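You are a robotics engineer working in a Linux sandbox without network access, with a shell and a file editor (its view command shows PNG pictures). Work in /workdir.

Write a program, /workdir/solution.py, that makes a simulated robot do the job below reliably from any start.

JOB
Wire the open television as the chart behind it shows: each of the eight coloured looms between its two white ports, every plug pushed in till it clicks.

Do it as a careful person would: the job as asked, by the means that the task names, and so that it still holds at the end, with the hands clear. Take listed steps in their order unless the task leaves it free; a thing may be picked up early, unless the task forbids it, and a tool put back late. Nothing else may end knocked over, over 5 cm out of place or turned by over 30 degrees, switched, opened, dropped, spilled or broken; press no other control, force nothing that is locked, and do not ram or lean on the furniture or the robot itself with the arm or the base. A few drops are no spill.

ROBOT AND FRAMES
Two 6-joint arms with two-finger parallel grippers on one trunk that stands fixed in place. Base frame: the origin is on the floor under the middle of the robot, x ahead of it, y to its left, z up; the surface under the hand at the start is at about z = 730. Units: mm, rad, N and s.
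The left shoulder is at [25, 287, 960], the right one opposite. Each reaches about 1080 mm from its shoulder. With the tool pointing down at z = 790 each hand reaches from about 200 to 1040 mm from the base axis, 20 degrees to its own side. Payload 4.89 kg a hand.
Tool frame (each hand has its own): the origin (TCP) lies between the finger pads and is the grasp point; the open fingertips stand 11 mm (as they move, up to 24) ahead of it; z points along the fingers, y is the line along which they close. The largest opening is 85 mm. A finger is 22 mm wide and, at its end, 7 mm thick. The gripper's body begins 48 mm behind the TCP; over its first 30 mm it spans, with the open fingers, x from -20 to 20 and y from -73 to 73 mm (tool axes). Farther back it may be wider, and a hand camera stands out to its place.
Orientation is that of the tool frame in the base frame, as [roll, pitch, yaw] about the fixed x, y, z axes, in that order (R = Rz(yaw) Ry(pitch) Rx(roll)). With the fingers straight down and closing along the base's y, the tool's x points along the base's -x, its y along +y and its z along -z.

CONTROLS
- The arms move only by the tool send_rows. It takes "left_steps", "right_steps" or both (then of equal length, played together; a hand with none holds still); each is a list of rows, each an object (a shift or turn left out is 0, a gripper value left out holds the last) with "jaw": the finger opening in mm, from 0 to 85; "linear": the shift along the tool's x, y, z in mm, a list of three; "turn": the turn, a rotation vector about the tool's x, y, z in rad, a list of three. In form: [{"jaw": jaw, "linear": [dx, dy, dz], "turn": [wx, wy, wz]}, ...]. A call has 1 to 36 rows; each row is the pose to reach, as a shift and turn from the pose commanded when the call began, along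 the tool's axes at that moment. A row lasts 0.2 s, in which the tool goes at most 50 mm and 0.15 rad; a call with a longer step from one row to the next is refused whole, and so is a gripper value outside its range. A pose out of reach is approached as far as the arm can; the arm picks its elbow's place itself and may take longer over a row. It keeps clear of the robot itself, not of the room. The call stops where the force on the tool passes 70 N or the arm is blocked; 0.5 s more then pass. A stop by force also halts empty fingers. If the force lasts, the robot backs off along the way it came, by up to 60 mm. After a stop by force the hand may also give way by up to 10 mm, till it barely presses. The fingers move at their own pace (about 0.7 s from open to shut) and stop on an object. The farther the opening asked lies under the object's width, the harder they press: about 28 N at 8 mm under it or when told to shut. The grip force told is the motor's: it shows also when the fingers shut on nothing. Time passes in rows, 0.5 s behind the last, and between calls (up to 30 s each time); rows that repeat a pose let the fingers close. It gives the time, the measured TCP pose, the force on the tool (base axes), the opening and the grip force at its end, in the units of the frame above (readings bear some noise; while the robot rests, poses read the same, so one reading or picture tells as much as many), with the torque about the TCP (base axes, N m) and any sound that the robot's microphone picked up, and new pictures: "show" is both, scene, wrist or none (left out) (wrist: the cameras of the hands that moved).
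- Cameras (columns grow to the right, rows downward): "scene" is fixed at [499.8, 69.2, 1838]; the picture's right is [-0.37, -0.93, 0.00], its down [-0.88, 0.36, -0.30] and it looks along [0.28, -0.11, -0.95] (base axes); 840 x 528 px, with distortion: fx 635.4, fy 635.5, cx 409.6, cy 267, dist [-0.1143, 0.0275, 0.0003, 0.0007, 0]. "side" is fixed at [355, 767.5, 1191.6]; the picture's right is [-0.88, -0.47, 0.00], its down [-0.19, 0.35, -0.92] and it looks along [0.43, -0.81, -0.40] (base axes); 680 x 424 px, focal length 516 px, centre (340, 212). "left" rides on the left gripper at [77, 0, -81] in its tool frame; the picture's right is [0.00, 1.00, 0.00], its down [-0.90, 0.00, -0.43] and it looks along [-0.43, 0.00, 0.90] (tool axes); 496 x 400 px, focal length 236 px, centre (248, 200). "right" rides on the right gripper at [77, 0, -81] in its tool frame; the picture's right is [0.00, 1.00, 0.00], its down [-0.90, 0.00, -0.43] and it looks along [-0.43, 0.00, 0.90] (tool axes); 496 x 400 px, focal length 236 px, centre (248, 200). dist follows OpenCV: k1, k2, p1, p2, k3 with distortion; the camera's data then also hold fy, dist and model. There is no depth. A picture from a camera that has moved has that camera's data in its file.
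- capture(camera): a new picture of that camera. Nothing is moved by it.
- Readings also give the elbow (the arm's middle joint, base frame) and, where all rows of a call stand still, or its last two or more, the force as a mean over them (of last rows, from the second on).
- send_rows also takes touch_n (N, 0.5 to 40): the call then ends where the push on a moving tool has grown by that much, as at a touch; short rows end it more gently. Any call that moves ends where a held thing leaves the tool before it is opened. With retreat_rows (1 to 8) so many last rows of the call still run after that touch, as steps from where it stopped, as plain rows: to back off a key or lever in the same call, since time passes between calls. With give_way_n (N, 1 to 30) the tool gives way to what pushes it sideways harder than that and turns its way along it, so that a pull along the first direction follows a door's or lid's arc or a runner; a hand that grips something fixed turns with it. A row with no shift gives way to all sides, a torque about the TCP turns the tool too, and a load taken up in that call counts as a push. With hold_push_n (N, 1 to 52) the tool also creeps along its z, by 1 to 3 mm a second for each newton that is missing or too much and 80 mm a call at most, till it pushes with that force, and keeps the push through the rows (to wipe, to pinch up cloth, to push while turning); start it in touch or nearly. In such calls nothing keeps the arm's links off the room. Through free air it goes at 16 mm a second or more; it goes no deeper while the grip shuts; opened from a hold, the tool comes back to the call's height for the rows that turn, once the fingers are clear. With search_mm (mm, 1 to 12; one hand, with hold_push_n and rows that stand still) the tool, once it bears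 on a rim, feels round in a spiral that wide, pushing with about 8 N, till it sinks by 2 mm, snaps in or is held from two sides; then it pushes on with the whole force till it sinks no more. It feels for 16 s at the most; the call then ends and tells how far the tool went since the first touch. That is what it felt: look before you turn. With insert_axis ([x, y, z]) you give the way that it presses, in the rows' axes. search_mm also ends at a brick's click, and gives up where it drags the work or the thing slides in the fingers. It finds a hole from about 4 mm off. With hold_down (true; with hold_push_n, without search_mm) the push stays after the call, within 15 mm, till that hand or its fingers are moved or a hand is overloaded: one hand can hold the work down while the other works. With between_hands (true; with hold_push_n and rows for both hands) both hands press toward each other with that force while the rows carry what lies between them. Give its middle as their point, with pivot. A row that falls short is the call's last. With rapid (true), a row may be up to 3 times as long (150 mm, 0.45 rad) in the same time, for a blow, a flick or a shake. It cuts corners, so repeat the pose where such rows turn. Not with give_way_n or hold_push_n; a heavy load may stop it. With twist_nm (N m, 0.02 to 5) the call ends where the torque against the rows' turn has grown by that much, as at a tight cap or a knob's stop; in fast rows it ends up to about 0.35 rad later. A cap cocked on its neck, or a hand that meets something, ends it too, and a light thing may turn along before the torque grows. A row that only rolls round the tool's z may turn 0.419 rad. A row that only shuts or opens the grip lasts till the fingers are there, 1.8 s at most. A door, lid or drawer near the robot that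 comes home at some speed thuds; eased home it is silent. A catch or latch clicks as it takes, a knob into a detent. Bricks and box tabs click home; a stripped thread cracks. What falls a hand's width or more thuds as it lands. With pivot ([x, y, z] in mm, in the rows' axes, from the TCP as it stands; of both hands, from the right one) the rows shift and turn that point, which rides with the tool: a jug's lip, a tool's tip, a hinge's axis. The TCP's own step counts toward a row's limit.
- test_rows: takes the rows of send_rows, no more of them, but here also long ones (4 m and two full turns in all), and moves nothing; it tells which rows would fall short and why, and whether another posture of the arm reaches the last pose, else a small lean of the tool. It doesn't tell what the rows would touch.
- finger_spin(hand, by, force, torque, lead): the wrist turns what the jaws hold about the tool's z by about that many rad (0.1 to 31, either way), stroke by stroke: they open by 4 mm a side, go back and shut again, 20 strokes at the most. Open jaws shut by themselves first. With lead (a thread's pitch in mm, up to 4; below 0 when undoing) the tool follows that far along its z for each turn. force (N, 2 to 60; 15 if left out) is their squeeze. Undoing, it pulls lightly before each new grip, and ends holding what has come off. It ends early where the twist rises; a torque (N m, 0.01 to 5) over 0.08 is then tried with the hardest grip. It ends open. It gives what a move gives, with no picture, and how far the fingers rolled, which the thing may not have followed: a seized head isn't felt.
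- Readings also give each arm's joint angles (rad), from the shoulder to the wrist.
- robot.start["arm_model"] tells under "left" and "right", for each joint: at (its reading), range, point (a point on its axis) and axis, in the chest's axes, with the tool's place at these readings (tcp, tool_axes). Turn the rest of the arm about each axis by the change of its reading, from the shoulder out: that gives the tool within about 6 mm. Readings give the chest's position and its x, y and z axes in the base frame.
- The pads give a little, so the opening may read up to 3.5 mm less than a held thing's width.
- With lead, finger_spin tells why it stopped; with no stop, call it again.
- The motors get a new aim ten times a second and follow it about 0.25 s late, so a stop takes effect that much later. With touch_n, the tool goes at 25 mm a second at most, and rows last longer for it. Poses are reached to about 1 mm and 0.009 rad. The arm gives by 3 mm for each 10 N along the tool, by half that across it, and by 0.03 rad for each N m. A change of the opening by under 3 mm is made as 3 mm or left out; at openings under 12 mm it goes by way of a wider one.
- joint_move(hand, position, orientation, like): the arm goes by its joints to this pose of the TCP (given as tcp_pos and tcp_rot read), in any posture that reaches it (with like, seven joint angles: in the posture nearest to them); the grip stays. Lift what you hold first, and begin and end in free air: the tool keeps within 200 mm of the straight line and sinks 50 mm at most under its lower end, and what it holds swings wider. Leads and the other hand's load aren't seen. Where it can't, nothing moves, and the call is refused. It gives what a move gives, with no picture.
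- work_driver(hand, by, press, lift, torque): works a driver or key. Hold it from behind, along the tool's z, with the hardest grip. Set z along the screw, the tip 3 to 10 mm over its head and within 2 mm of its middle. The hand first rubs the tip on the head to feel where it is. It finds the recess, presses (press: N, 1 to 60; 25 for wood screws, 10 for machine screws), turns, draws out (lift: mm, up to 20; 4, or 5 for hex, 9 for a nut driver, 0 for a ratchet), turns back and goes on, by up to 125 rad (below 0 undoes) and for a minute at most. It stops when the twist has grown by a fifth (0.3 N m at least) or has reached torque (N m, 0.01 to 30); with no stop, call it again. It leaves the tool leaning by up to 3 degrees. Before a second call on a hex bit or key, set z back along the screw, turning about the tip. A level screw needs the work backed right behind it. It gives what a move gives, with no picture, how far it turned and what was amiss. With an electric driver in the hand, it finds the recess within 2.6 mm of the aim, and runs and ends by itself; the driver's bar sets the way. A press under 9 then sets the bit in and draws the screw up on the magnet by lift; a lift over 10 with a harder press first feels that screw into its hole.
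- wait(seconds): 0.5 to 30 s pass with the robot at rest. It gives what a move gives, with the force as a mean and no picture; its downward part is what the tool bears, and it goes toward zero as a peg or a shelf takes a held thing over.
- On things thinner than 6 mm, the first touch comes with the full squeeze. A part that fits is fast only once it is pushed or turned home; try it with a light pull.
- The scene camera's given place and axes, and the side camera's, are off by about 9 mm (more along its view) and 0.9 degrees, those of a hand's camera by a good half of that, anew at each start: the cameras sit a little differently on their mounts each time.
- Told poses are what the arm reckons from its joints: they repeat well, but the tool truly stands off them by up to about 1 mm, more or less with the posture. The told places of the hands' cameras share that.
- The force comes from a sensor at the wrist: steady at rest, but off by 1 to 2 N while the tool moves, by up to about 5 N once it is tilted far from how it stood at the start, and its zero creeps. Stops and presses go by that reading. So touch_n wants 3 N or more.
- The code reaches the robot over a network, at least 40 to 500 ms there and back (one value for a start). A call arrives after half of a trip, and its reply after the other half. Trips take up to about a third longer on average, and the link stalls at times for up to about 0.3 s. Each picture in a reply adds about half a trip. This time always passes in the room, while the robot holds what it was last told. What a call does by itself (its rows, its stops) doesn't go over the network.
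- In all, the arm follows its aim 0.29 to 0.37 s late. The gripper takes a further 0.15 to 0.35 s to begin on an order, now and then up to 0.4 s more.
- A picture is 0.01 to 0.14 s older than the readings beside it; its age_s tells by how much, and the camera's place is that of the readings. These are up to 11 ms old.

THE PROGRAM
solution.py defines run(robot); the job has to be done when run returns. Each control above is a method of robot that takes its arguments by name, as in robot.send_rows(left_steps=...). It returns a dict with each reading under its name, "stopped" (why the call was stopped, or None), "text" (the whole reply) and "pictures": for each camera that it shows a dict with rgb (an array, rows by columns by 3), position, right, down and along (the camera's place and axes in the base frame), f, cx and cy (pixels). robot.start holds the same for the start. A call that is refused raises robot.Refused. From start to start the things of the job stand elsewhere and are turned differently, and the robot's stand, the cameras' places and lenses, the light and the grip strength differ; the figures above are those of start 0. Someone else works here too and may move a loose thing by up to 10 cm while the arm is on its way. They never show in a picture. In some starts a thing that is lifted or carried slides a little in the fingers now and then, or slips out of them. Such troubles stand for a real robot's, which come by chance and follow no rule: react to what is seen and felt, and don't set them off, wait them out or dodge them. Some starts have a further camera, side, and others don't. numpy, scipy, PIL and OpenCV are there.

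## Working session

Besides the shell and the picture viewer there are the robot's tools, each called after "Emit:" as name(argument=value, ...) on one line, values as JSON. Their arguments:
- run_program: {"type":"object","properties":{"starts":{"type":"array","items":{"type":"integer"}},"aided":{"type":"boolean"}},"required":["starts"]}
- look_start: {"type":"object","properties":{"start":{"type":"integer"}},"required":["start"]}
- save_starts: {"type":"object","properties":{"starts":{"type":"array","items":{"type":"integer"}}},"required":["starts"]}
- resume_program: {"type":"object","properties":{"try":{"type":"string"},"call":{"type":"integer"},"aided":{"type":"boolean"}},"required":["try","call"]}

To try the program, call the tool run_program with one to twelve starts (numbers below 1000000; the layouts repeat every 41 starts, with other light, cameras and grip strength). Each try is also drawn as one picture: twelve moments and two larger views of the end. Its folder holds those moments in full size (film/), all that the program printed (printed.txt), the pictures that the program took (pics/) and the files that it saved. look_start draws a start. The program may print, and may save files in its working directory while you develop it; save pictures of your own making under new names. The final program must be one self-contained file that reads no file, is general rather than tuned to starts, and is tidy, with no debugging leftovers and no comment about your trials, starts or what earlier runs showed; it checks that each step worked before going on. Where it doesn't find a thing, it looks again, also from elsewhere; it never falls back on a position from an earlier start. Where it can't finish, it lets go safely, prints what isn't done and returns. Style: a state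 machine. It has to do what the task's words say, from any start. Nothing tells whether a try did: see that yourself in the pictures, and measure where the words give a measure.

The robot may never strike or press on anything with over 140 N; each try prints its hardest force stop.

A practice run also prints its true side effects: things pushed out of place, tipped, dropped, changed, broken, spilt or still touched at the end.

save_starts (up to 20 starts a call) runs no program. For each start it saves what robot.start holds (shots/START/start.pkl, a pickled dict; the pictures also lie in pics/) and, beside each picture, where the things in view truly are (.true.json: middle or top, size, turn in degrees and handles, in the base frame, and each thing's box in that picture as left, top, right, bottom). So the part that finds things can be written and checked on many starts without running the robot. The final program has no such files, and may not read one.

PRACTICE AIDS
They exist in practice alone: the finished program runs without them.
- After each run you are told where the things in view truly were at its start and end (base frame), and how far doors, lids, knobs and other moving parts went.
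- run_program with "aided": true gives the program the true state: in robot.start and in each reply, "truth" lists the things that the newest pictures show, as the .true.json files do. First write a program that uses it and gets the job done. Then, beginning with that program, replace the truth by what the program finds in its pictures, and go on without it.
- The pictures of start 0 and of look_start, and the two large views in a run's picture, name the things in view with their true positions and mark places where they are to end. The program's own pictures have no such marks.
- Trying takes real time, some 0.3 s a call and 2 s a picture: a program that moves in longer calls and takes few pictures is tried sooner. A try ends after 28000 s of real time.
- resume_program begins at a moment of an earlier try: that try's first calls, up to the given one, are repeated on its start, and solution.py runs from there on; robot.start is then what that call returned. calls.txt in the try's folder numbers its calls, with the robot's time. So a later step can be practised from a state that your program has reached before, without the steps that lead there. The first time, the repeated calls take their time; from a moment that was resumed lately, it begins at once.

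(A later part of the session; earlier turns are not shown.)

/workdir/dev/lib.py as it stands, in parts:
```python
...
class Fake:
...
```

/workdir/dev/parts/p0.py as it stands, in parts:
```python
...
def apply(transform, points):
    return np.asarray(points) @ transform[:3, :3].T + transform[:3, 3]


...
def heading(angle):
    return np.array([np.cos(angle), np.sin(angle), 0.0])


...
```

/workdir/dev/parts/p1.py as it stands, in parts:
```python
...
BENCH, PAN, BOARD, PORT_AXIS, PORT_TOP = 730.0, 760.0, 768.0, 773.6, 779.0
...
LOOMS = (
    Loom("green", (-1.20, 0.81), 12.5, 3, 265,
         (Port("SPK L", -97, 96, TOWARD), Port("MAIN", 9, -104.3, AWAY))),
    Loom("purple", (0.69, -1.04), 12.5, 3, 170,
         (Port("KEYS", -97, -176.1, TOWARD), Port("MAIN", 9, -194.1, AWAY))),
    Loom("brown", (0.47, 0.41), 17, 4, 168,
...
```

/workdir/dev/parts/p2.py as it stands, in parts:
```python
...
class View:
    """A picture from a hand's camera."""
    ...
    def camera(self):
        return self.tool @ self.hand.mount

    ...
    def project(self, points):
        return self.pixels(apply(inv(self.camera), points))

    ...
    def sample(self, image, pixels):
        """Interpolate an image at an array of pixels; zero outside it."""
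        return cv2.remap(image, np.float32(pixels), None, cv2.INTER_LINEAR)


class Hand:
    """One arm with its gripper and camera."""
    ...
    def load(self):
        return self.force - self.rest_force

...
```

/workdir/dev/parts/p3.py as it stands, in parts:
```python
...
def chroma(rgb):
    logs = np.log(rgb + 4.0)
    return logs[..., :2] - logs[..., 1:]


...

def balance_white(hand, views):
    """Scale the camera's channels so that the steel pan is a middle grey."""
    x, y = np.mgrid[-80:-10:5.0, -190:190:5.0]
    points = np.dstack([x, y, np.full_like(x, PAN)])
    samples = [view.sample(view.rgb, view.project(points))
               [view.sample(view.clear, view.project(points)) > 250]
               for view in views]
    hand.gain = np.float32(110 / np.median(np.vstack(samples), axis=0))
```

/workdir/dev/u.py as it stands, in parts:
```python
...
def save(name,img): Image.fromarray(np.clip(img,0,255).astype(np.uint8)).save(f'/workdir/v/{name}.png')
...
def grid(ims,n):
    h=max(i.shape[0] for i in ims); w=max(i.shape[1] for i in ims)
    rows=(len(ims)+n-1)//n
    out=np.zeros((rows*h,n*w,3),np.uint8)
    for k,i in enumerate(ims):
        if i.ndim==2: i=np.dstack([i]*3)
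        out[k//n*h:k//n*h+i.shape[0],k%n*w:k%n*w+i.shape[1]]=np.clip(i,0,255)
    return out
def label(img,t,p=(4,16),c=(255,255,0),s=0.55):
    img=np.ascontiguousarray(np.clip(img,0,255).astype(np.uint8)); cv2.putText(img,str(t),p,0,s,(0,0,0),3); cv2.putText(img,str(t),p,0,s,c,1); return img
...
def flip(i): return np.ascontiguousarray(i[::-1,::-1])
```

Emit:
run_program(starts=[1,5,14,29,31,13])

```text
start 1: the program ran to its end; ended at 79 s after 53 calls; force stops 0; side effects: none; picture: runs/009_start1/film.png
truly, at the start (base frame, mm): red loom middle [748.0, 194.0, 732.0]; red plug middle [656.0, 175.0, 735.0], turned 101.0 degrees; red plug middle [840.0, 213.0, 735.0], turned -79.0 degrees; orange loom middle [772.0, -420.0, 732.0]; orange plug middle [704.0, -482.0, 735.0], turned 140.0 degrees; orange plug middle [852.0, -369.0, 735.0], turned -63.0 degrees; pink loom middle [832.0, 237.0, 732.0]; pink plug middle [738.0, 245.0, 735.0], turned 85.0 degrees; pink plug middle [925.0, 229.0, 735.0], turned -95.0 degrees; brown loom middle [719.0, 364.0, 732.0]; brown plug middle [639.0, 335.0, 735.0], turned 110.0 degrees; brown plug middle [798.0, 392.0, 735.0], turned -70.0 degrees; blue loom middle [840.0, -362.0, 737.0]; blue plug middle [746.0, -368.0, 735.0], turned 92.0 degrees; blue plug middle [934.0, -360.0, 735.0], turned -88.0 degrees; green loom middle [813.0, 258.0, 732.0]
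truly, at the end (base frame, mm): red loom middle [748.0, 194.0, 732.0]; red plug middle [656.0, 175.0, 735.0], turned 101.0 degrees; red plug middle [840.0, 213.0, 735.0], turned -79.0 degrees; orange loom middle [772.0, -420.0, 732.0]; orange plug middle [704.0, -482.0, 735.0], turned 140.0 degrees; orange plug middle [852.0, -369.0, 735.0], turned -63.0 degrees; pink loom middle [832.0, 237.0, 732.0]; pink plug middle [738.0, 245.0, 735.0], turned 85.0 degrees; pink plug middle [925.0, 229.0, 735.0], turned -95.0 degrees; brown loom middle [719.0, 364.0, 732.0]; brown plug middle [639.0, 335.0, 735.0], turned 110.0 degrees; brown plug middle [798.0, 392.0, 735.0], turned -70.0 degrees; blue loom middle [840.0, -362.0, 737.0]; blue plug middle [746.0, -368.0, 735.0], turned 92.0 degrees; blue plug middle [934.0, -360.0, 735.0], turned -88.0 degrees; green loom middle [813.0, 258.0, 732.0]
[785.  -62.5] 0.0 0.6042280309340533
left 222 0.93 [ 1.713  4.228 -1.929  0.016  0.006 -0.004] 0.22
left 224 0.92 [ 0.86   2.222  0.015 -0.001 -0.005 -0.   ] 0.21
left 276 0.87 [ 0.295 -0.35   0.175 -0.002  0.001 -0.   ] 0.18
left 98 0.92 [ 0.251 -0.002  0.043  0.002  0.002  0.001] 0.2
left 228 0.94 [-0.116  0.428 -0.269  0.003  0.002 -0.001] 0.21
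right 220 0.85 [-1.639  0.235 -0.973 -0.001  0.001  0.005] 0.23
right 228 0.81 [ 0.25   0.658 -0.91   0.001 -0.001  0.002] 0.23
right 259 0.8 [-0.829  0.641 -0.441 -0.     0.005  0.002] 0.25
right 133 0.83 [-0.273 -0.777  0.146 -0.003  0.002 -0.002] 0.25
right 217 0.87 [-1.497 -1.345  1.414 -0.009  0.005 -0.002] 0.27
[783.647 -64.715] -8.869208258287475e-05 [(array([ 2.326, -2.174, -3.351,  0.002, -0.013, -0.01 ]), array([1.093, 1.045, 1.067], dtype=float32)), (array([ 0.295,  2.585, -0.253,  0.001, -0.   ,  0.005]), array([0.693, 0.689, 0.712], dtype=float32))]
[-0.695  0.298 -0.036  0.     0.003  0.   ] [ 0.082  0.116  0.222  0.    -0.001  0.   ] [-0.16  -0.44   0.257 -0.002  0.001 -0.   ] [-0.26  -0.056  0.118  0.001  0.002  0.001] [-0.108  0.427 -0.218  0.001  0.002 -0.   ] [ 0.037  0.145  0.332  0.    -0.    -0.001] [ 0.504  0.068 -0.45   0.    -0.001  0.001] [ 0.018  0.623 -0.259  0.001  0.002  0.001] [ 0.012 -0.157  0.097 -0.001  0.001 -0.002] [-0.699 -0.85   0.884 -0.005  0.001 -0.001]

start 5: the program ran to its end; ended at 84 s after 53 calls; force stops 0; side effects: none; picture: runs/009_start5/film.png
truly, at the start (base frame, mm): red loom middle [822.0, 99.0, 732.0]; red plug middle [730.0, 122.0, 735.0], turned 76.0 degrees; red plug middle [913.0, 76.0, 735.0], turned -104.0 degrees; orange loom middle [711.0, -453.0, 732.0]; orange plug middle [618.0, -438.0, 735.0], turned 81.0 degrees; orange plug middle [804.0, -467.0, 735.0], turned -99.0 degrees; pink loom middle [761.0, 105.0, 734.0]; pink plug middle [670.0, 82.0, 735.0], turned 104.0 degrees; pink plug middle [852.0, 129.0, 735.0], turned -76.0 degrees; brown loom middle [915.0, 177.0, 732.0]; brown plug middle [830.0, 178.0, 735.0], turned 89.0 degrees; brown plug middle [999.0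, 176.0, 735.0], turned -91.0 degrees; blue loom middle [798.0, -438.0, 732.0]; blue plug middle [704.0, -428.0, 735.0], turned 84.0 degrees; blue plug middle [892.0, -447.0, 735.0], turned -96.0 degrees; green loom middle [842.0, 203.0, 732.0]
truly, at the end (base frame, mm): red loom middle [822.0, 99.0, 732.0]; red plug middle [730.0, 122.0, 735.0], turned 76.0 degrees; red plug middle [913.0, 76.0, 735.0], turned -104.0 degrees; orange loom middle [711.0, -453.0, 732.0]; orange plug middle [618.0, -438.0, 735.0], turned 81.0 degrees; orange plug middle [804.0, -467.0, 735.0], turned -99.0 degrees; pink loom middle [761.0, 105.0, 734.0]; pink plug middle [670.0, 82.0, 735.0], turned 104.0 degrees; pink plug middle [852.0, 129.0, 735.0], turned -76.0 degrees; brown loom middle [915.0, 177.0, 732.0]; brown plug middle [830.0, 178.0, 735.0], turned 89.0 degrees; brown plug middle [999.0, 176.0, 735.0], turned -91.0 degrees; blue loom middle [798.0, -438.0, 732.0]; blue plug middle [704.0, -428.0, 735.0], turned 84.0 degrees; blue plug middle [892.0, -447.0, 735.0], turned -96.0 degrees; green loom middle [842.0, 203.0, 732.0]
[ 790.  -162.5] 0.03490658503988659 0.6827772768259693
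left 257 0.81 [-5.471  0.271  9.848 -0.001  0.003 -0.028] 0.26
left 258 0.83 [ 1.405 -4.899  0.75   0.002 -0.004 -0.   ] 0.26
left 285 0.82 [ 0.562  0.365 -0.319  0.     0.001 -0.001] 0.25
left 88 0.89 [ 0.618 -0.343 -0.234 -0.003 -0.002  0.001] 0.23
left 185 0.82 [-0.221  0.266  0.159  0.    -0.     0.002] 0.24
right 228 0.52 [ 0.669  5.566 -1.65   0.023 -0.005  0.003] 0.24
right 204 0.44 [ 0.203 -8.012  2.451 -0.002  0.006  0.02 ] 0.35
right 273 0.75 [ 0.565 -5.302  1.409  0.009 -0.01  -0.003] 0.28
right 153 0.86 [ 0.861 -2.906  0.441 -0.004 -0.002 -0.001] 0.29
right 222 0.79 [-0.303 -1.36  -0.471 -0.004  0.005 -0.   ] 0.29
[ 783.847 -165.083] -0.0008514565269811025 [(array([-1.642, -2.349,  9.793, -0.001, -0.007,  0.003]), array([1.31 , 1.249, 1.298], dtype=float32)), (array([-9.752, -5.482, -1.04 , -0.01 , -0.002,  0.002]), array([0.777, 0.799, 0.864], dtype=float32))]
[-0.572  0.272  0.029  0.001  0.002  0.001] [ 0.283  0.044  0.222  0.    -0.001  0.001] [ 0.041 -0.103 -0.153  0.     0.    -0.   ] [ 0.102 -0.197 -0.24  -0.002 -0.001  0.001] [-0.213  0.312  0.107  0.    -0.001  0.002] [ 0.102 -0.429 -0.348  0.001 -0.    -0.001] [ 0.903  0.552  0.147  0.002 -0.002  0.003] [ 0.445  0.929 -0.421  0.002  0.002  0.002] [-0.122 -0.118 -0.144 -0.001  0.001 -0.   ] [-0.155 -0.922 -0.389 -0.002  0.003  0.   ]

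start 14: the program ran to its end; ended at 76 s after 53 calls; force stops 0; side effects: none; picture: runs/009_start14/film.png
truly, at the start (base frame, mm): red loom middle [892.0, 155.0, 732.0]; red plug middle [803.0, 185.0, 735.0], turned 71.0 degrees; red plug middle [981.0, 124.0, 735.0], turned -109.0 degrees; orange loom middle [792.0, -450.0, 736.0]; orange plug middle [701.0, -423.0, 735.0], turned 73.0 degrees; orange plug middle [882.0, -477.0, 735.0], turned -107.0 degrees; pink loom middle [745.0, 284.0, 734.0]; pink plug middle [684.0, 351.0, 735.0], turned 53.0 degrees; pink plug middle [776.0, 196.0, 735.0], turned -175.0 degrees; brown loom middle [760.0, 271.0, 733.0]; brown plug middle [684.0, 233.0, 735.0], turned 116.0 degrees; brown plug middle [835.0, 308.0, 735.0], turned -64.0 degrees; blue loom middle [799.0, -398.0, 732.0]; blue plug middle [708.0, -373.0, 735.0], turned 75.0 degrees; blue plug middle [889.0, -423.0, 735.0], turned -105.0 degrees; green loom middle [843.0, 257.0, 733.0]
truly, at the end (base frame, mm): red loom middle [892.0, 155.0, 732.0]; red plug middle [803.0, 185.0, 735.0], turned 71.0 degrees; red plug middle [981.0, 124.0, 735.0], turned -109.0 degrees; orange loom middle [792.0, -450.0, 736.0]; orange plug middle [701.0, -423.0, 735.0], turned 73.0 degrees; orange plug middle [882.0, -477.0, 735.0], turned -107.0 degrees; pink loom middle [745.0, 284.0, 734.0]; pink plug middle [684.0, 351.0, 735.0], turned 53.0 degrees; pink plug middle [776.0, 196.0, 735.0], turned -175.0 degrees; brown loom middle [760.0, 271.0, 733.0]; brown plug middle [684.0, 233.0, 735.0], turned 116.0 degrees; brown plug middle [835.0, 308.0, 735.0], turned -64.0 degrees; blue loom middle [799.0, -398.0, 732.0]; blue plug middle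 [708.0, -373.0, 735.0], turned 75.0 degrees; blue plug middle [889.0, -423.0, 735.0], turned -105.0 degrees; green loom middle [843.0, 257.0, 733.0]
[ 832.5 -112.5] 0.0 0.5755514705882353
left 231 0.91 [-0.238  2.78   2.823  0.011  0.001 -0.003] 0.21
left 254 0.89 [-1.594 -2.662  0.643  0.    -0.002  0.   ] 0.21
left 271 0.88 [ 0.113  0.06   0.109 -0.001 -0.001 -0.001] 0.19
left 89 0.91 [ 0.559 -0.945 -0.031 -0.002  0.002  0.001] 0.2
left 194 0.93 [-0.734  0.245  0.192  0.006  0.002  0.003] 0.23
right 216 0.83 [ 0.57  -1.342 -2.883  0.001  0.005  0.009] 0.22
right 203 0.84 [ 0.846 -0.845 -0.481  0.005 -0.001 -0.   ] 0.25
right 266 0.83 [-0.038  0.295  0.285  0.004  0.001  0.001] 0.23
right 135 0.84 [ 0.436  0.006  0.479 -0.002 -0.    -0.001] 0.22
right 233 0.79 [-0.43  -0.211  0.121 -0.004  0.003  0.   ] 0.24
[ 833.96  -115.523] -0.0019373445063548865 [(array([ 1.371,  0.555,  3.77 , -0.   , -0.011, -0.006]), array([1.334, 1.249, 1.233], dtype=float32)), (array([-0.051,  0.73 , -4.47 ,  0.005, -0.009,  0.013]), array([0.782, 0.736, 0.724], dtype=float32))]
[-0.329  0.113  0.155 -0.     0.002 -0.   ] [ 0.051  0.082  0.237  0.    -0.     0.   ] [-0.128  0.001  0.314 -0.001 -0.001 -0.001] [ 0.412 -0.407  0.3   -0.002  0.001  0.   ] [-0.35  -0.067  0.315  0.002  0.001  0.002] [ 0.167  0.178  0.434 -0.    -0.001  0.   ] [ 0.098  0.188  0.263  0.002 -0.001 -0.   ] [-0.217  0.28   0.327  0.003  0.     0.001] [ 0.3    0.038  0.416 -0.001  0.    -0.001] [-0.233 -0.074  0.165 -0.002  0.002  0.   ]

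start 29: the program ran to its end; ended at 85 s after 53 calls; force stops 0; side effects: none; picture: runs/009_start29/film.png
truly, at the start (base frame, mm): red loom middle [725.0, 17.0, 732.0]; red plug middle [631.0, 20.0, 735.0], turned 88.0 degrees; red plug middle [819.0, 14.0, 735.0], turned -92.0 degrees; orange loom middle [910.0, -538.0, 733.0]; orange plug middle [825.0, -578.0, 737.0], turned 116.0 degrees; orange plug middle [995.0, -498.0, 735.0], turned -66.0 degrees; pink loom middle [863.0, 90.0, 732.0]; pink plug middle [769.0, 97.0, 735.0], turned 86.0 degrees; pink plug middle [957.0, 84.0, 735.0], turned -94.0 degrees; brown loom middle [777.0, 187.0, 732.0]; brown plug middle [697.0, 160.0, 735.0], turned 108.0 degrees; brown plug middle [857.0, 213.0, 735.0], turned -72.0 degrees; blue loom middle [808.0, -533.0, 732.0]; blue plug middle [715.0, -547.0, 735.0], turned 99.0 degrees; blue plug middle [901.0, -519.0, 735.0], turned -81.0 degrees; green loom middle [801.0, 56.0, 732.0]
truly, at the end (base frame, mm): red loom middle [725.0, 17.0, 732.0]; red plug middle [631.0, 20.0, 735.0], turned 88.0 degrees; red plug middle [819.0, 14.0, 735.0], turned -92.0 degrees; orange loom middle [910.0, -538.0, 733.0]; orange plug middle [825.0, -578.0, 737.0], turned 116.0 degrees; orange plug middle [995.0, -498.0, 735.0], turned -66.0 degrees; pink loom middle [863.0, 90.0, 732.0]; pink plug middle [769.0, 97.0, 735.0], turned 86.0 degrees; pink plug middle [957.0, 84.0, 735.0], turned -94.0 degrees; brown loom middle [777.0, 187.0, 732.0]; brown plug middle [697.0, 160.0, 735.0], turned 108.0 degrees; brown plug middle [857.0, 213.0, 735.0], turned -72.0 degrees; blue loom middle [808.0, -533.0, 732.0]; blue plug middle [715.0, -547.0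, 735.0], turned 99.0 degrees; blue plug middle [901.0, -519.0, 735.0], turned -81.0 degrees; green loom middle [801.0, 56.0, 732.0]
[ 792.5 -262.5] 0.0 0.5034926470588236
left 232 0.95 [-1.969  2.872  2.838  0.003  0.008 -0.001] 0.17
left 221 0.89 [ 6.083  3.446 -0.62  -0.    -0.003  0.001] 0.19
left 287 0.87 [ 0.196 -0.289  0.199 -0.001 -0.001  0.001] 0.19
left 95 0.92 [ 0.593 -1.483  0.157 -0.     0.001  0.002] 0.21
left 220 0.94 [0.515 0.379 0.107 0.002 0.    0.   ] 0.23
right 224 0.84 [ 0.497  1.391 -0.63  -0.015 -0.011 -0.001] 0.23
right 235 0.82 [-0.295  1.433 -0.098  0.002 -0.     0.002] 0.22
right 266 0.81 [-0.896  0.485 -0.596  0.002  0.001  0.001] 0.25
right 133 0.83 [ 0.215 -0.742  0.148 -0.     0.    -0.001] 0.26
right 219 0.84 [-0.922 -0.537  1.238 -0.007  0.003 -0.002] 0.26
[ 784.07  -265.132] 0.0011566606500899776 [(array([-2.343, -5.785, -1.237,  0.005, -0.   , -0.002]), array([1.084, 0.981, 0.983], dtype=float32)), (array([ 0.   , -0.657,  0.079, -0.011,  0.015,  0.002]), array([0.792, 0.732, 0.724], dtype=float32))]
[-0.515  0.32  -0.212  0.001  0.002 -0.001] [ 0.069  0.463  0.132  0.001 -0.001 -0.   ] [-0.177  0.02   0.153  0.    -0.     0.001] [-0.351 -0.59   0.175  0.001  0.001  0.002] [ 0.057  0.235 -0.021  0.001  0.002  0.   ] [-0.132 -0.134  0.184 -0.001 -0.    -0.001] [ 0.447 -0.041  0.057  0.    -0.     0.001] [ 0.117  0.52  -0.156  0.003 -0.     0.001] [ 0.026  0.033  0.054  0.001  0.001 -0.001] [-0.628 -0.317  0.999 -0.005  0.002 -0.002]

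start 31: the program ran to its end; ended at 77 s after 53 calls; force stops 0; side effects: none; picture: runs/009_start31/film.png
truly, at the start (base frame, mm): red loom middle [904.0, 300.0, 733.0]; red plug middle [866.0, 387.0, 735.0], turned 19.0 degrees; red plug middle [952.0, 219.0, 735.0], turned -147.0 degrees; orange loom middle [913.0, -422.0, 732.0]; orange plug middle [820.0, -414.0, 735.0], turned 85.0 degrees; orange plug middle [1007.0, -430.0, 735.0], turned -95.0 degrees; pink loom middle [810.0, 227.0, 734.0]; pink plug middle [733.0, 282.0, 735.0], turned 52.0 degrees; pink plug middle [889.0, 176.0, 735.0], turned -121.0 degrees; brown loom middle [840.0, 335.0, 732.0]; brown plug middle [765.0, 297.0, 735.0], turned 117.0 degrees; brown plug middle [916.0, 374.0, 735.0], turned -63.0 degrees; blue loom middle [949.0, -343.0, 732.0]; blue plug middle [862.0, -307.0, 735.0], turned 71.0 degrees; blue plug middle [1033.0, -385.0, 735.0], turned -120.0 degrees; green loom middle [794.0, 238.0, 732.0]
truly, at the end (base frame, mm): red loom middle [904.0, 300.0, 733.0]; red plug middle [866.0, 387.0, 735.0], turned 19.0 degrees; red plug middle [952.0, 219.0, 735.0], turned -147.0 degrees; orange loom middle [913.0, -422.0, 732.0]; orange plug middle [820.0, -414.0, 735.0], turned 85.0 degrees; orange plug middle [1007.0, -430.0, 735.0], turned -95.0 degrees; pink loom middle [810.0, 227.0, 734.0]; pink plug middle [733.0, 282.0, 735.0], turned 52.0 degrees; pink plug middle [889.0, 176.0, 735.0], turned -121.0 degrees; brown loom middle [840.0, 335.0, 732.0]; brown plug middle [765.0, 297.0, 735.0], turned 117.0 degrees; brown plug middle [916.0, 374.0, 735.0], turned -63.0 degrees; blue loom middle [949.0, -343.0, 732.0]; blue plug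 middle [862.0, -307.0, 735.0], turned 71.0 degrees; blue plug middle [1033.0, -385.0, 735.0], turned -120.0 degrees; green loom middle [794.0, 238.0, 732.0]
[832.5 -65. ] 0.0 0.513235294117647
left 227 0.63 [ 2.762  6.328  0.811  0.029 -0.01  -0.004] 0.29
left 258 0.63 [-6.116 -4.667  4.241 -0.042 -0.02  -0.003] 0.41
left 302 0.87 [ 7.753 -6.205 -8.938 -0.012  0.031  0.004] 0.28
left 94 0.8 [ 6.968 -0.19   3.825  0.014 -0.007 -0.005] 0.55
left 194 0.9 [ 3.322  1.517 -2.527  0.002  0.002  0.005] 0.24
right 228 0.86 [-4.358  1.441  1.443  0.001 -0.005 -0.008] 0.24
right 230 0.85 [ 0.118  0.963  0.077  0.001 -0.001  0.001] 0.24
right 260 0.86 [-0.322  0.841 -0.177  0.002  0.002  0.001] 0.25
right 130 0.83 [-0.406 -0.374 -0.332  0.002  0.003 -0.001] 0.25
right 215 0.83 [-1.178 -0.767  1.041 -0.007  0.003 -0.002] 0.27
[833.698 -65.122] 0.0021103762960166645 [(array([-1.699,  1.688, -7.264,  0.007,  0.005,  0.002]), array([0.82 , 0.815, 0.891], dtype=float32)), (array([ 0.943,  3.337,  3.906, -0.004,  0.004, -0.009]), array([0.682, 0.68 , 0.741], dtype=float32))]
[-0.309  0.445  0.002  0.001  0.     0.   ] [0.023 0.201 0.013 0.001 0.    0.   ] [-0.066 -0.216  0.045 -0.001  0.001  0.   ] [-0.099  0.05  -0.209  0.     0.    -0.   ] [-0.107  0.087 -0.361 -0.001  0.001  0.001] [ 0.053 -0.118 -0.035  0.    -0.    -0.   ] [ 0.362  0.167 -0.154  0.001 -0.     0.001] [0.097 0.682 0.067 0.003 0.001 0.001] [-0.031  0.166 -0.151  0.003  0.001 -0.001] [-0.605 -0.434  0.893 -0.004 -0.    -0.001]

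start 13: the program ran to its end; ended at 80 s after 53 calls; force stops 0; side effects: none; picture: runs/009_start13/film.png
truly, at the start (base frame, mm): red loom middle [761.0, 222.0, 732.0]; red plug middle [667.0, 223.0, 735.0], turned 89.0 degrees; red plug middle [855.0, 221.0, 735.0], turned -91.0 degrees; orange loom middle [806.0, -438.0, 732.0]; orange plug middle [712.0, -434.0, 735.0], turned 88.0 degrees; orange plug middle [899.0, -442.0, 735.0], turned -92.0 degrees; pink loom middle [753.0, 317.0, 732.0]; pink plug middle [659.0, 319.0, 735.0], turned 88.0 degrees; pink plug middle [847.0, 312.0, 735.0], turned -93.0 degrees; brown loom middle [694.0, 301.0, 733.0]; brown plug middle [609.0, 298.0, 735.0], turned 91.0 degrees; brown plug middle [778.0, 303.0, 737.0], turned -88.0 degrees; blue loom middle [769.0, -321.0, 732.0]; blue plug middle [675.0, -313.0, 735.0], turned 85.0 degrees; blue plug middle [863.0, -328.0, 735.0], turned -95.0 degrees; green loom middle [852.0, 302.0, 732.0]
truly, at the end (base frame, mm): red loom middle [761.0, 222.0, 732.0]; red plug middle [667.0, 223.0, 735.0], turned 89.0 degrees; red plug middle [855.0, 221.0, 735.0], turned -91.0 degrees; orange loom middle [806.0, -438.0, 732.0]; orange plug middle [712.0, -434.0, 735.0], turned 88.0 degrees; orange plug middle [899.0, -442.0, 735.0], turned -92.0 degrees; pink loom middle [753.0, 317.0, 732.0]; pink plug middle [659.0, 319.0, 735.0], turned 88.0 degrees; pink plug middle [847.0, 312.0, 735.0], turned -93.0 degrees; brown loom middle [694.0, 301.0, 733.0]; brown plug middle [609.0, 298.0, 735.0], turned 91.0 degrees; brown plug middle [778.0, 303.0, 737.0], turned -88.0 degrees; blue loom middle [769.0, -321.0, 732.0]; blue plug middle [675.0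, -313.0, 735.0], turned 85.0 degrees; blue plug middle [863.0, -328.0, 735.0], turned -95.0 degrees; green loom middle [852.0, 302.0, 732.0]
[787.5 -62.5] 0.0 0.5661764705882353
left 239 0.95 [ 1.586  1.918  8.046 -0.004 -0.007  0.011] 0.17
left 252 0.91 [ 3.24   2.171 -0.321  0.001  0.001  0.002] 0.17
left 287 0.86 [ 0.88   1.109 -0.162  0.004  0.002 -0.001] 0.17
left 96 0.92 [ 0.632  0.166 -0.21  -0.001 -0.005  0.001] 0.18
left 208 0.93 [-0.132 -0.321 -0.329 -0.    -0.004  0.   ] 0.21
right 237 0.82 [-8.009  2.633  3.191 -0.006  0.008  0.002] 0.23
right 230 0.84 [ 0.537  1.162 -0.69   0.006 -0.004  0.001] 0.22
right 260 0.8 [-0.633  0.231  0.596  0.001  0.002  0.   ] 0.25
right 111 0.77 [ 0.545 -0.005  0.278  0.    -0.002 -0.   ] 0.25
right 215 0.87 [-0.792 -0.811  1.378 -0.008  0.004 -0.002] 0.25
[783.386 -64.63 ] 0.0016646940867939277 [(array([ 0.077, -8.156,  4.942, -0.006, -0.004,  0.009]), array([0.995, 0.995, 1.066], dtype=float32)), (array([3.54 , 6.351, 5.907, 0.005, 0.001, 0.002]), array([0.736, 0.714, 0.729], dtype=float32))]
[ 0.233 -0.369 -0.077 -0.002 -0.001 -0.001] [ 0.226 -0.56   0.221 -0.003 -0.001  0.001] [-0.179 -0.037  0.102 -0.001  0.001 -0.001] [ 0.949 -0.267 -0.233 -0.001 -0.003  0.   ] [ 0.203 -0.299 -0.331 -0.002 -0.003  0.   ] [-0.393 -0.075  0.134 -0.001  0.002  0.001] [ 0.063  0.125 -0.274  0.002 -0.     0.001] [-0.482  0.326  0.329  0.002  0.002  0.   ] [0.156 0.159 0.18  0.    0.    0.   ] [-0.589 -0.501  1.194 -0.006  0.002 -0.001]
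```

```bash
cd /workdir/dev; cat >> lib.py <<'E'
def session(run,start):
    d=glob.glob(f'/workdir/runs/{run:03d}_start{start}')[0]
    rb=Fake(start%41 if start%41<40 else 0); H={s:Hand(rb,s) for s in ('left','right')}
    b,c=pickle.load(open(d+'/cal.pkl','rb'))
    for h,(m,g) in zip(H.values(),c): h.base_to_tv=b; h.mount=m; h.gain=g; h.robot=rb
    def view(n):
        f=glob.glob(d+'/v%03d*.pkl'%n)[0]; p=pickle.load(open(f,'rb'))
        return View(H[p['side']],np.float32(p['rgb']),p['lens'],p['tool'],p['jaw'])
    return H,view
E
ls ../runs/009_start1 | tr '\n' ' '; python3 -c "
from lib import *
ims=[]
for s in (1,5,14,31):
    H,view=session(9,s)
    for n in (7,18,21,23): ims.append(label(flip(np.uint8(view(n).rgb)),(s,n)))
save('t',grid(ims,4))
"
```

```text
cal.pkl calls.txt film film.png pics printed.txt solution.py v001_first.pkl v002_cal.pkl v003_cal.pkl v004_cal.pkl v005_cal.pkl v006_cal.pkl v007_survey.pkl v008_survey.pkl v009_survey.pkl v010_close.pkl v011_close.pkl v012_room.pkl v013_cal.pkl v014_cal.pkl v015_cal.pkl v016_cal.pkl v017_cal.pkl v018_survey.pkl v019_survey.pkl v020_survey.pkl v021_close.pkl v022_close.pkl v023_room.pkl 
```

View /workdir/v/t.png

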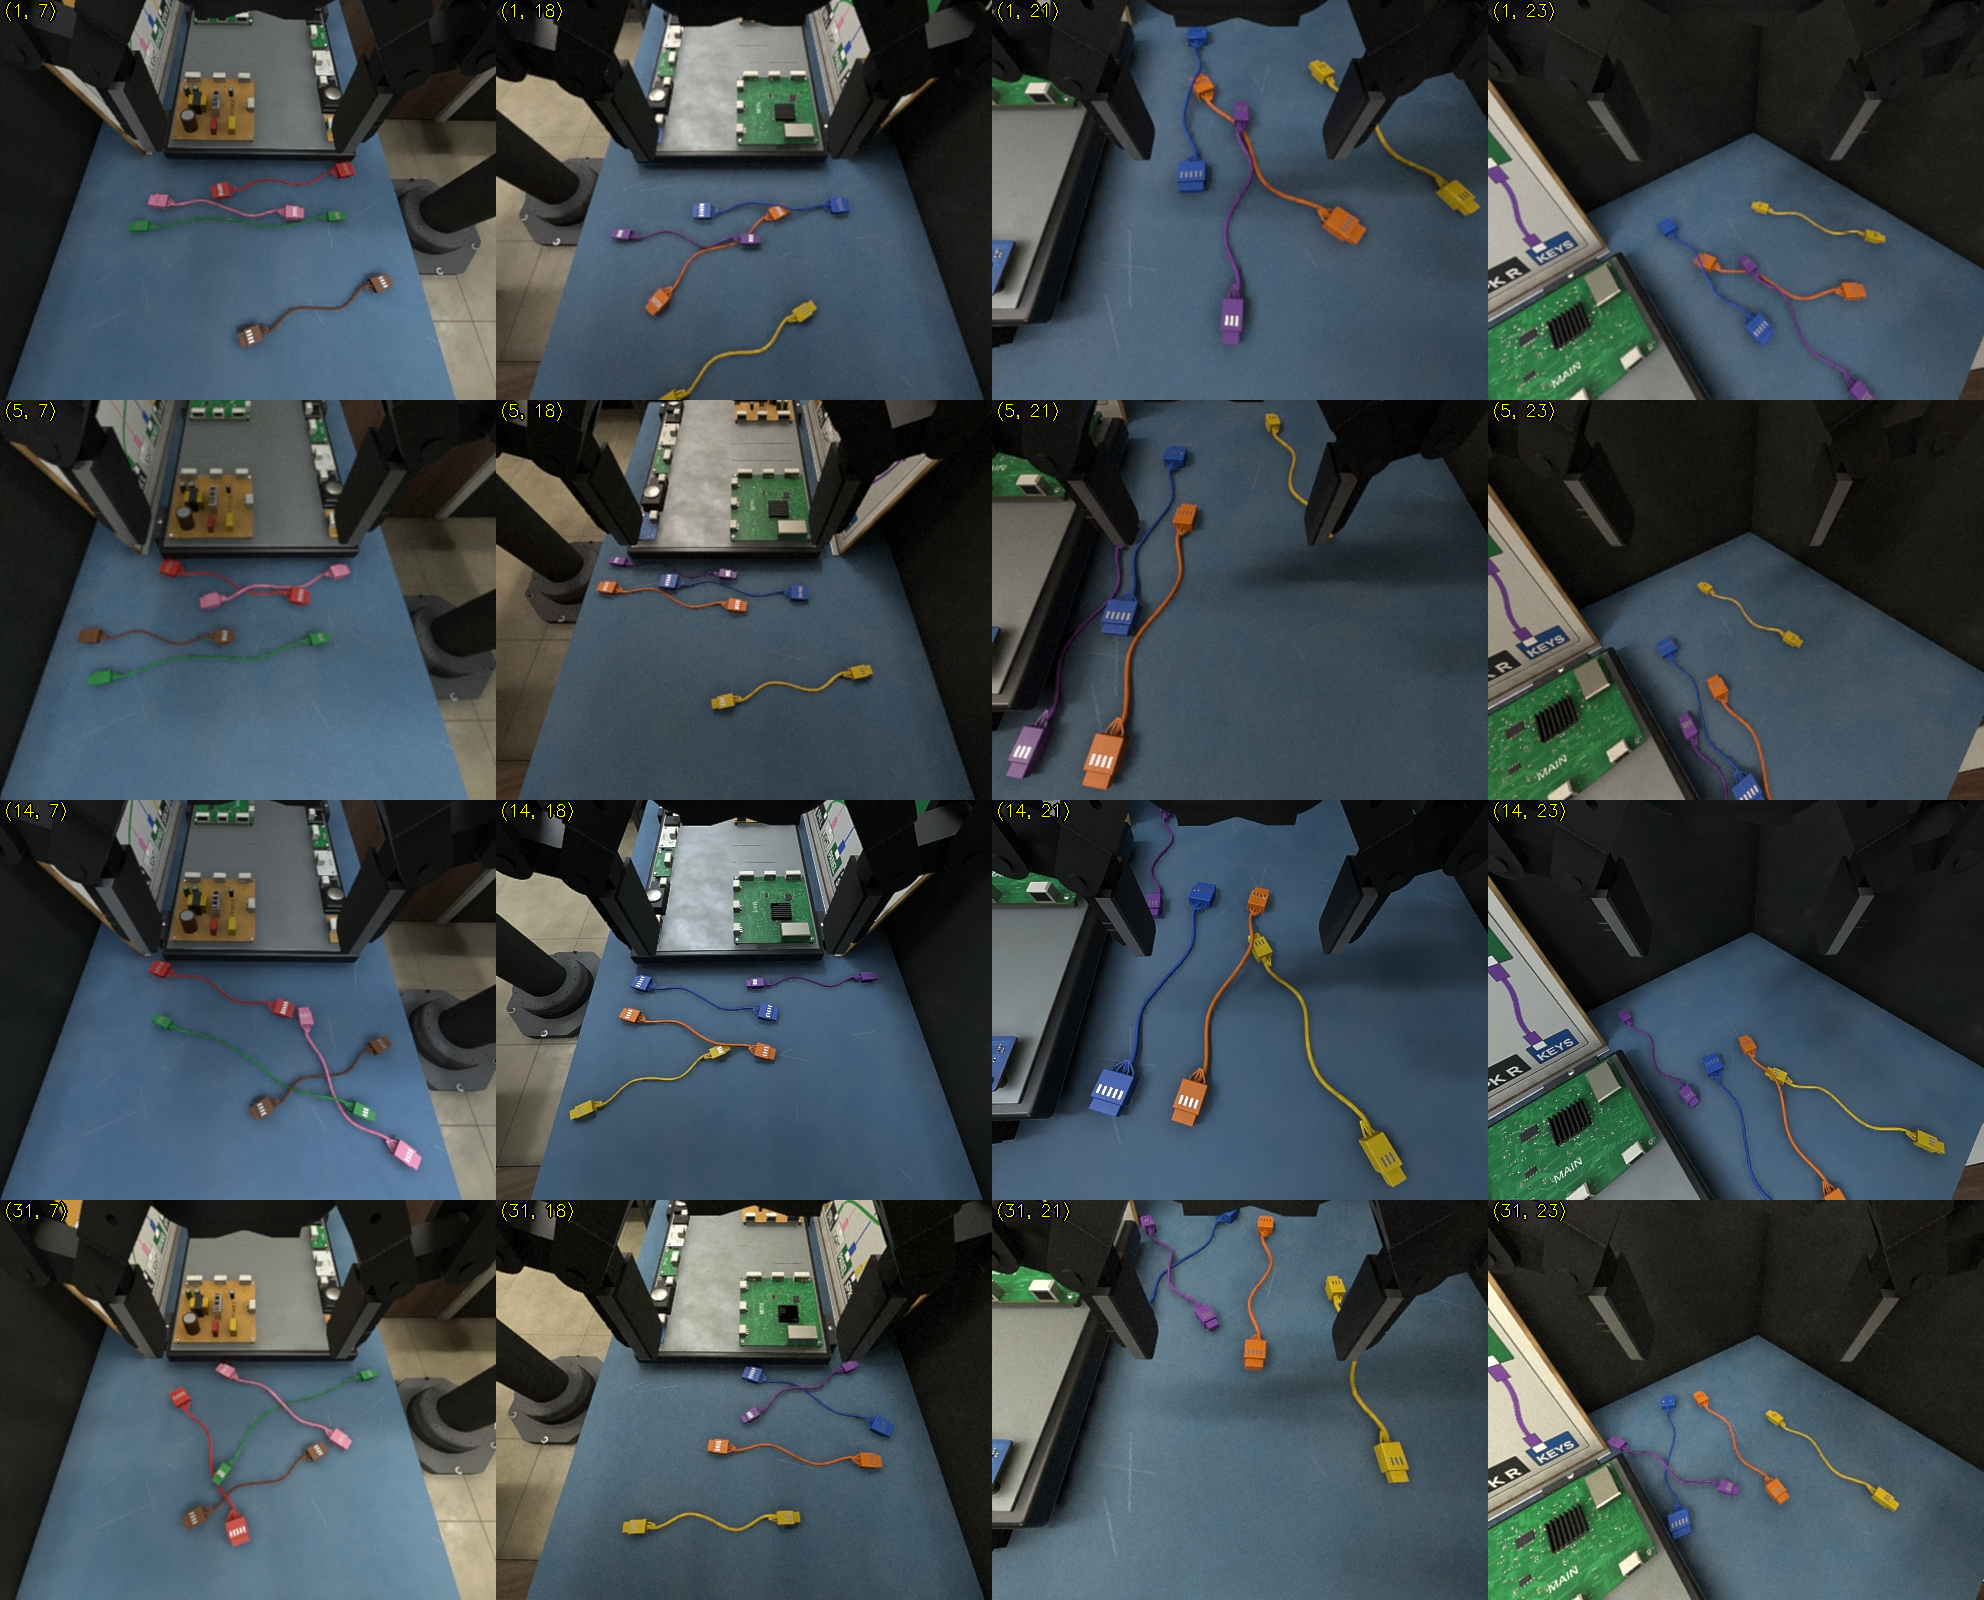

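```bash
cd /workdir/dev; cat > t5.py <<'E'
from lib import *
def hit(v,uv,z,ax=2):
    f,cx,cy=v.lens; u,w=495-uv[0],399-uv[1]
    d=v.camera[:3,:3]@[(u+.5-cx)/f,(w+.5-cy)/f,1]; p=v.camera[:3,3]; return np.round(p+d*(z-p[ax])/d[ax])
H,view=session(9,1); v=view(23)
print('corner',hit(v,(1754-1488,132),730),hit(v,(1983-1488,268),730),hit(v,(1592-1488,204),730),'chartfoot',hit(v,(1608-1488,249),730))
v=view(7); print('front',hit(v,(375,150),730),hit(v,(452,398),730),'back',hit(v,(100,125),730),hit(v,(5,390),730),'foot',hit(v,(150,153),730))
H,view=session(9,31); v=view(23)
print('corner',hit(v,(1758-1488,1335-1200),730),hit(v,(1983-1488,1470-1200),730),'chartfoot',hit(v,(1612-1488,1452-1200),730))
v=view(18); print('chart edge',hit(v,(831-496,1358-1200),730),hit(v,(922-496,1288-1200),-225,1))
ims=[]
for s in (1,5,13,14,29,31):
    H,view=session(9,s); im=np.zeros((450,450,3))
    for n in (7,8,9,18,19,20,2,13):
        v=view(n); g=v.hand.gain/v.hand.gain.mean()
        x,y=np.mgrid[-190:250:1.5,-540:540:1.5]; 
        if n in(2,13): x,y=np.mgrid[-130:130:1.5,-215:215:1.5]
        P=v.project(np.dstack([x,y,x*0+(733 if n not in (2,13) else 768)])); ok=v.sample(v.clear,P)>250
        if n not in (2,13): ok&=abs(y)>235
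        rgb=v.sample(cv2.GaussianBlur(v.rgb,(0,0),.7),P)[ok]*g; c=chroma(rgb)
        i=np.int32((2.25-c[:,1])*100).clip(0,449); j=np.int32((c[:,0]+2.25)*100).clip(0,449)
        im[i,j]=rgb*1.3
    im=label(im,s)
    for l in LOOMS: cv2.circle(im,(int((l.chroma[0]+2.25)*100),int((2.25-l.chroma[1])*100)),4,(255,255,255),1)
    cv2.drawMarker(im,(225,225),(255,255,255)); ims.append(im)
save('t',grid(ims,3))
E
python3 t5.py
```

```text
corner [ 258. -576.  730.] [-175. -576.  730.] [ 273. -225.  730.] chartfoot [ 173. -214.  730.]
front [-187.  198.  730.] [-196.  513.  730.] back [262. 154. 730.] [264. 506. 730.] foot [170. 210. 730.]
corner [ 257. -573.  730.] [-163. -575.  730.] chartfoot [ 168. -216.  730.]
chart edge [ 151. -208.  730.] [ 191. -225.  869.]
```

View /workdir/v/t.png

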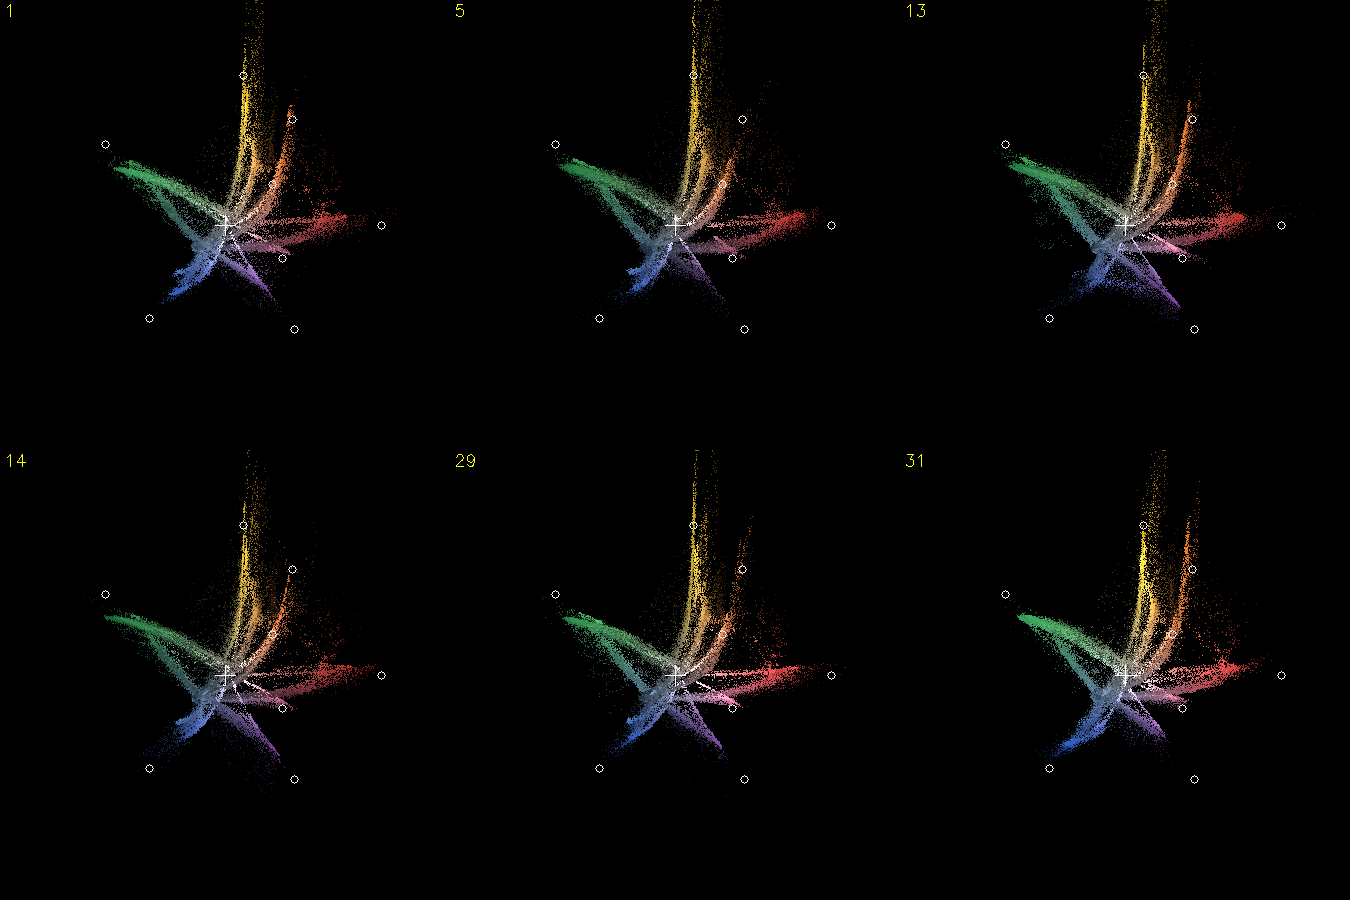

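```bash
cd /workdir/dev; cat > t6.py <<'E'
from lib import *
import re,ast
def truth(s):
    out=[]
    for f in glob.glob(f'/workdir/shots/{s}/pics/*.true.json'):
        j=json.load(open(f)); j=j if isinstance(j,list) else j.get('things',j)
        for t in j:
            if 'plug' in t['name'] and not any(o['name']==t['name'] and o['middle']==t['middle'] for o in out): out.append(t)
    return out
if __name__=='__main__':
  print(truth(1)[0])
  for s in (1,5,13,14,29,31):
    H,view=session(9,s)
    for side,cal,ns in (('left',range(2,7),range(7,12)),('right',range(13,18),range(18,23))):
        h=H[side]; g=h.gain/h.gain.mean(); ref={}
        for nm,(x0,x1,y0,y1),z in [('pow',(15,30,100,205),768),('main',(25,60,-205,-90),768),('light',(-125,-110,12,68),768),('bench',(-100,100,240*h.sign,500*h.sign),730)]:
            x,y=np.meshgrid(np.linspace(x0,x1,20),np.linspace(y0,y1,20)); A=[]
            for n in (cal if nm!='bench' else ns):
                v=view(n); P=v.project(np.dstack([x,y,x*0+z])); A.append(v.sample(v.rgb,P)[v.sample(v.clear,P)>250])
            ref[nm]=np.median(np.vstack(A),0)*g
        k=200/ref['light'].mean(); txt=f'{s} {side} k{k:.2f} '+' '.join(f'{n}{np.int32(c*k)}' for n,c in ref.items())
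        C={}
        for t in truth(s):
            p=apply(h.base_to_tv,t['middle']); a=np.radians(t['yaw']+90) if 'yaw' in t else 0
            if p[1]*h.sign<0: continue
            for n in ns:
                v=view(n); P=v.project((p+[0,0,5]-7*heading(a))[None,None])
                if v.sample(v.clear,P)[0,0]>250: C.setdefault(t['name'][:-5],[]).append(v.sample(cv2.blur(v.rgb,(3,3)),P)[0,0]*g*k)
        print(txt,'|',' '.join(f'{n}{np.int32(np.median(c,0))}' for n,c in C.items()))
E
python3 t6.py
```

```text
Traceback (most recent call last):
  File "/workdir/dev/t6.py", line 11, in <module>
    print(truth(1)[0])
          ~~~~~^^^
  File "/workdir/dev/t6.py", line 8, in truth
    if 'plug' in t['name'] and not any(o['name']==t['name'] and o['middle']==t['middle'] for o in out): out.append(t)
                                   ~~~^^^^^^^^^^^^^^^^^^^^^^^^^^^^^^^^^^^^^^^^^^^^^^^^^^^^^^^^^^^^^^^^
  File "/workdir/dev/t6.py", line 8, in <genexpr>
    if 'plug' in t['name'] and not any(o['name']==t['name'] and o['middle']==t['middle'] for o in out): out.append(t)
                                                                ~^^^^^^^^^^
KeyError: 'middle'
```

```bash
cd /workdir/dev; python3 -c "
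import json,glob
j=json.load(open(glob.glob('/workdir/shots/13/pics/*scene.true.json')[0])); print(str(j)[:900])"
```

```text
{'time_s': 0.0, 'things': [{'name': 'red loom', 'centre': [761.0, 222.0, 732.0], 'corners': [[679.0, 223.0, 735.0], [679.0, 223.0, 735.0], [844.0, 221.0, 735.0], [844.0, 221.0, 735.0]], 'top_z': 735.0, 'box': [460, 316, 504, 384]}, {'name': 'red plug', 'centre': [667.0, 223.0, 735.0], 'size': [22.0, 10.0, 25.0], 'yaw': 89.0, 'tilt': 90, 'foot_top_z': [730.0, 740.0], 'box': [500, 304, 514, 321]}, {'name': 'red plug', 'centre': [855.0, 221.0, 735.0], 'size': [22.0, 10.0, 25.0], 'yaw': -91.0, 'tilt': 90, 'foot_top_z': [730.0, 740.0], 'box': [450, 380, 465, 397]}, {'name': 'orange loom', 'centre': [806.0, -438.0, 732.0], 'corners': [[723.0, -434.0, 735.0], [723.0, -434.0, 735.0], [888.0, -442.0, 735.0], [888.0, -442.0, 735.0]], 'top_z': 735.0, 'box': [192, 168, 241, 227]}, {'name': 'orange plug', 'centre': [712.0, -434.0, 735.0], 'size': [17.0, 10.0, 25.0], 'yaw': 88.0, 'tilt': 90, 'foot_top
```

```bash
cd /workdir/dev; sed -i "s/'middle'/'centre'/g; s/  print(truth(1)\[0\])//" t6.py; python3 t6.py
```

```text
1 left k1.06 pow[160 116  61] main[35 94 54] light[206 199 194] bench[ 74  92 115] | red[152  47  44] pink[196 111 144] brown[113  78  60]
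1 right k0.80 pow[168 128  70] main[39 92 55] light[201 200 197] bench[56 70 86] | orange[154  84  33] blue[ 40  64 127]
5 left k1.26 pow[182 131  68] main[29 78 44] light[206 198 194] bench[ 85 106 131] | red[172  49  43] pink[207 116 149] brown[111  69  40]
5 right k0.92 pow[165 126  71] main[35 87 51] light[203 199 196] bench[53 68 83] | orange[172 101  57] blue[ 50  69 130]
13 left k1.03 pow[173 129  67] main[34 90 51] light[205 199 195] bench[ 80  99 123] | red[165  53  46] pink[212 126 162] brown[110  74  59]
13 right k0.90 pow[178 135  73] main[39 97 56] light[202 199 198] bench[58 74 90] | orange[159  84  25] blue[ 72  61 119]
14 left k1.23 pow[169 123  64] main[27 77 43] light[207 198 193] bench[ 79  99 123] | red[170  51  48] pink[234 137 176] brown[111  74  53]
14 right k0.88 pow[168 126  68] main[37 90 53] light[206 199 193] bench[56 72 89] | orange[170  96  50] blue[ 63  82 141]
29 left k1.00 pow[175 128  66] main[35 93 54] light[207 198 194] bench[ 79 100 124] | red[187  65  62] pink[224 131 166] brown[119  80  60]
29 right k0.95 pow[179 135  75] main[ 40 102  60] light[206 199 194] bench[59 77 95] | orange[183 101  35] blue[ 50  78 151]
31 left k0.90 pow[161 121  63] main[ 40 104  59] light[202 198 198] bench[ 73  92 114] | red[162  53  49] pink[188 114 144] brown[102  67  48]
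31 right k0.83 pow[181 139  73] main[42 97 57] light[199 198 201] bench[60 75 91] | orange[168  92  22] blue[ 35  63 129]
```

```bash
cd /workdir/dev; python3 - <<'E'
s=open('parts/p3.py').read()
a=s.index('def balance_white'); 
s=s[:a]+'''def balance_white(hand, views):
    """Scale the camera's channels so that the steel pan is grey and the
    white board has a set brightness."""
    def colour(area, height):
        x, y = np.mgrid[area[0]:area[1]:3.0, area[2]:area[3]:3.0]
        points = np.dstack([x, y, np.full_like(x, height)])
        spots = [view.project(points) for view in views]
        return np.median(np.vstack([
            view.sample(view.rgb, spot)[view.sample(view.clear, spot) > 250]
            for view, spot in zip(views, spots)]), axis=0)

    grey = colour((-80, -10, -190, 190), PAN)
    white = colour((-125, -110, 12, 68), BOARD)
    hand.gain = np.float32(200 / grey / np.mean(white / grey))


'''
open('parts/p3.py','w').write(s)
s=open('lib.py').read()
s=s.replace("    return H,view","    if run==9:\n        balance_white(H['left'],[view(n) for n in range(2,7)]); balance_white(H['right'],[view(n) for n in range(13,18)])\n    return H,view")
open('lib.py','w').write(s)
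E
python3 -c "
from lib import *
for s in (1,5,13,14,29,31):
    H,view=session(9,s); o=[]
    for nm,ns,f in [('green',(8,9,10,11),lambda a,b:(a<-.55)&(b>.3)),('yellow',(19,20,21,22),lambda a,b:(a<.3)&(b>.7)),('purple',(19,20,21,22),lambda a,b:(a>.15)&(b<-.4))]:
        A=[]
        for n in ns:
            v=view(n); x,y=np.mgrid[-185:160:1.,240:540:1.]; P=v.project(np.dstack([x,y*v.hand.sign,x*0+735])); rgb=v.sample(v.rgb,P)*v.hand.gain; c=chroma(rgb)
            m=cv2.erode(np.uint8(f(c[...,0],c[...,1])&(v.sample(v.clear,P)>250)),np.ones((5,5)))>0; A.append(rgb[m])
        o.append((nm,np.int32(np.median(np.vstack(A),0)).tolist()))
    print(s,o)
"
```

```text
1 [('green', [38, 96, 52]), ('yellow', [118, 97, 16]), ('purple', [80, 49, 102])]
5 [('green', [51, 118, 68]), ('yellow', [118, 96, 13]), ('purple', [68, 46, 86])]
13 [('green', [42, 96, 54]), ('yellow', [156, 129, 22]), ('purple', [88, 61, 108])]
14 [('green', [44, 121, 64]), ('yellow', [146, 120, 21]), ('purple', [89, 55, 115])]
29 [('green', [48, 129, 68]), ('yellow', [149, 123, 20]), ('purple', [84, 50, 109])]
31 [('green', [46, 114, 62]), ('yellow', [144, 120, 19]), ('purple', [95, 60, 121])]
```

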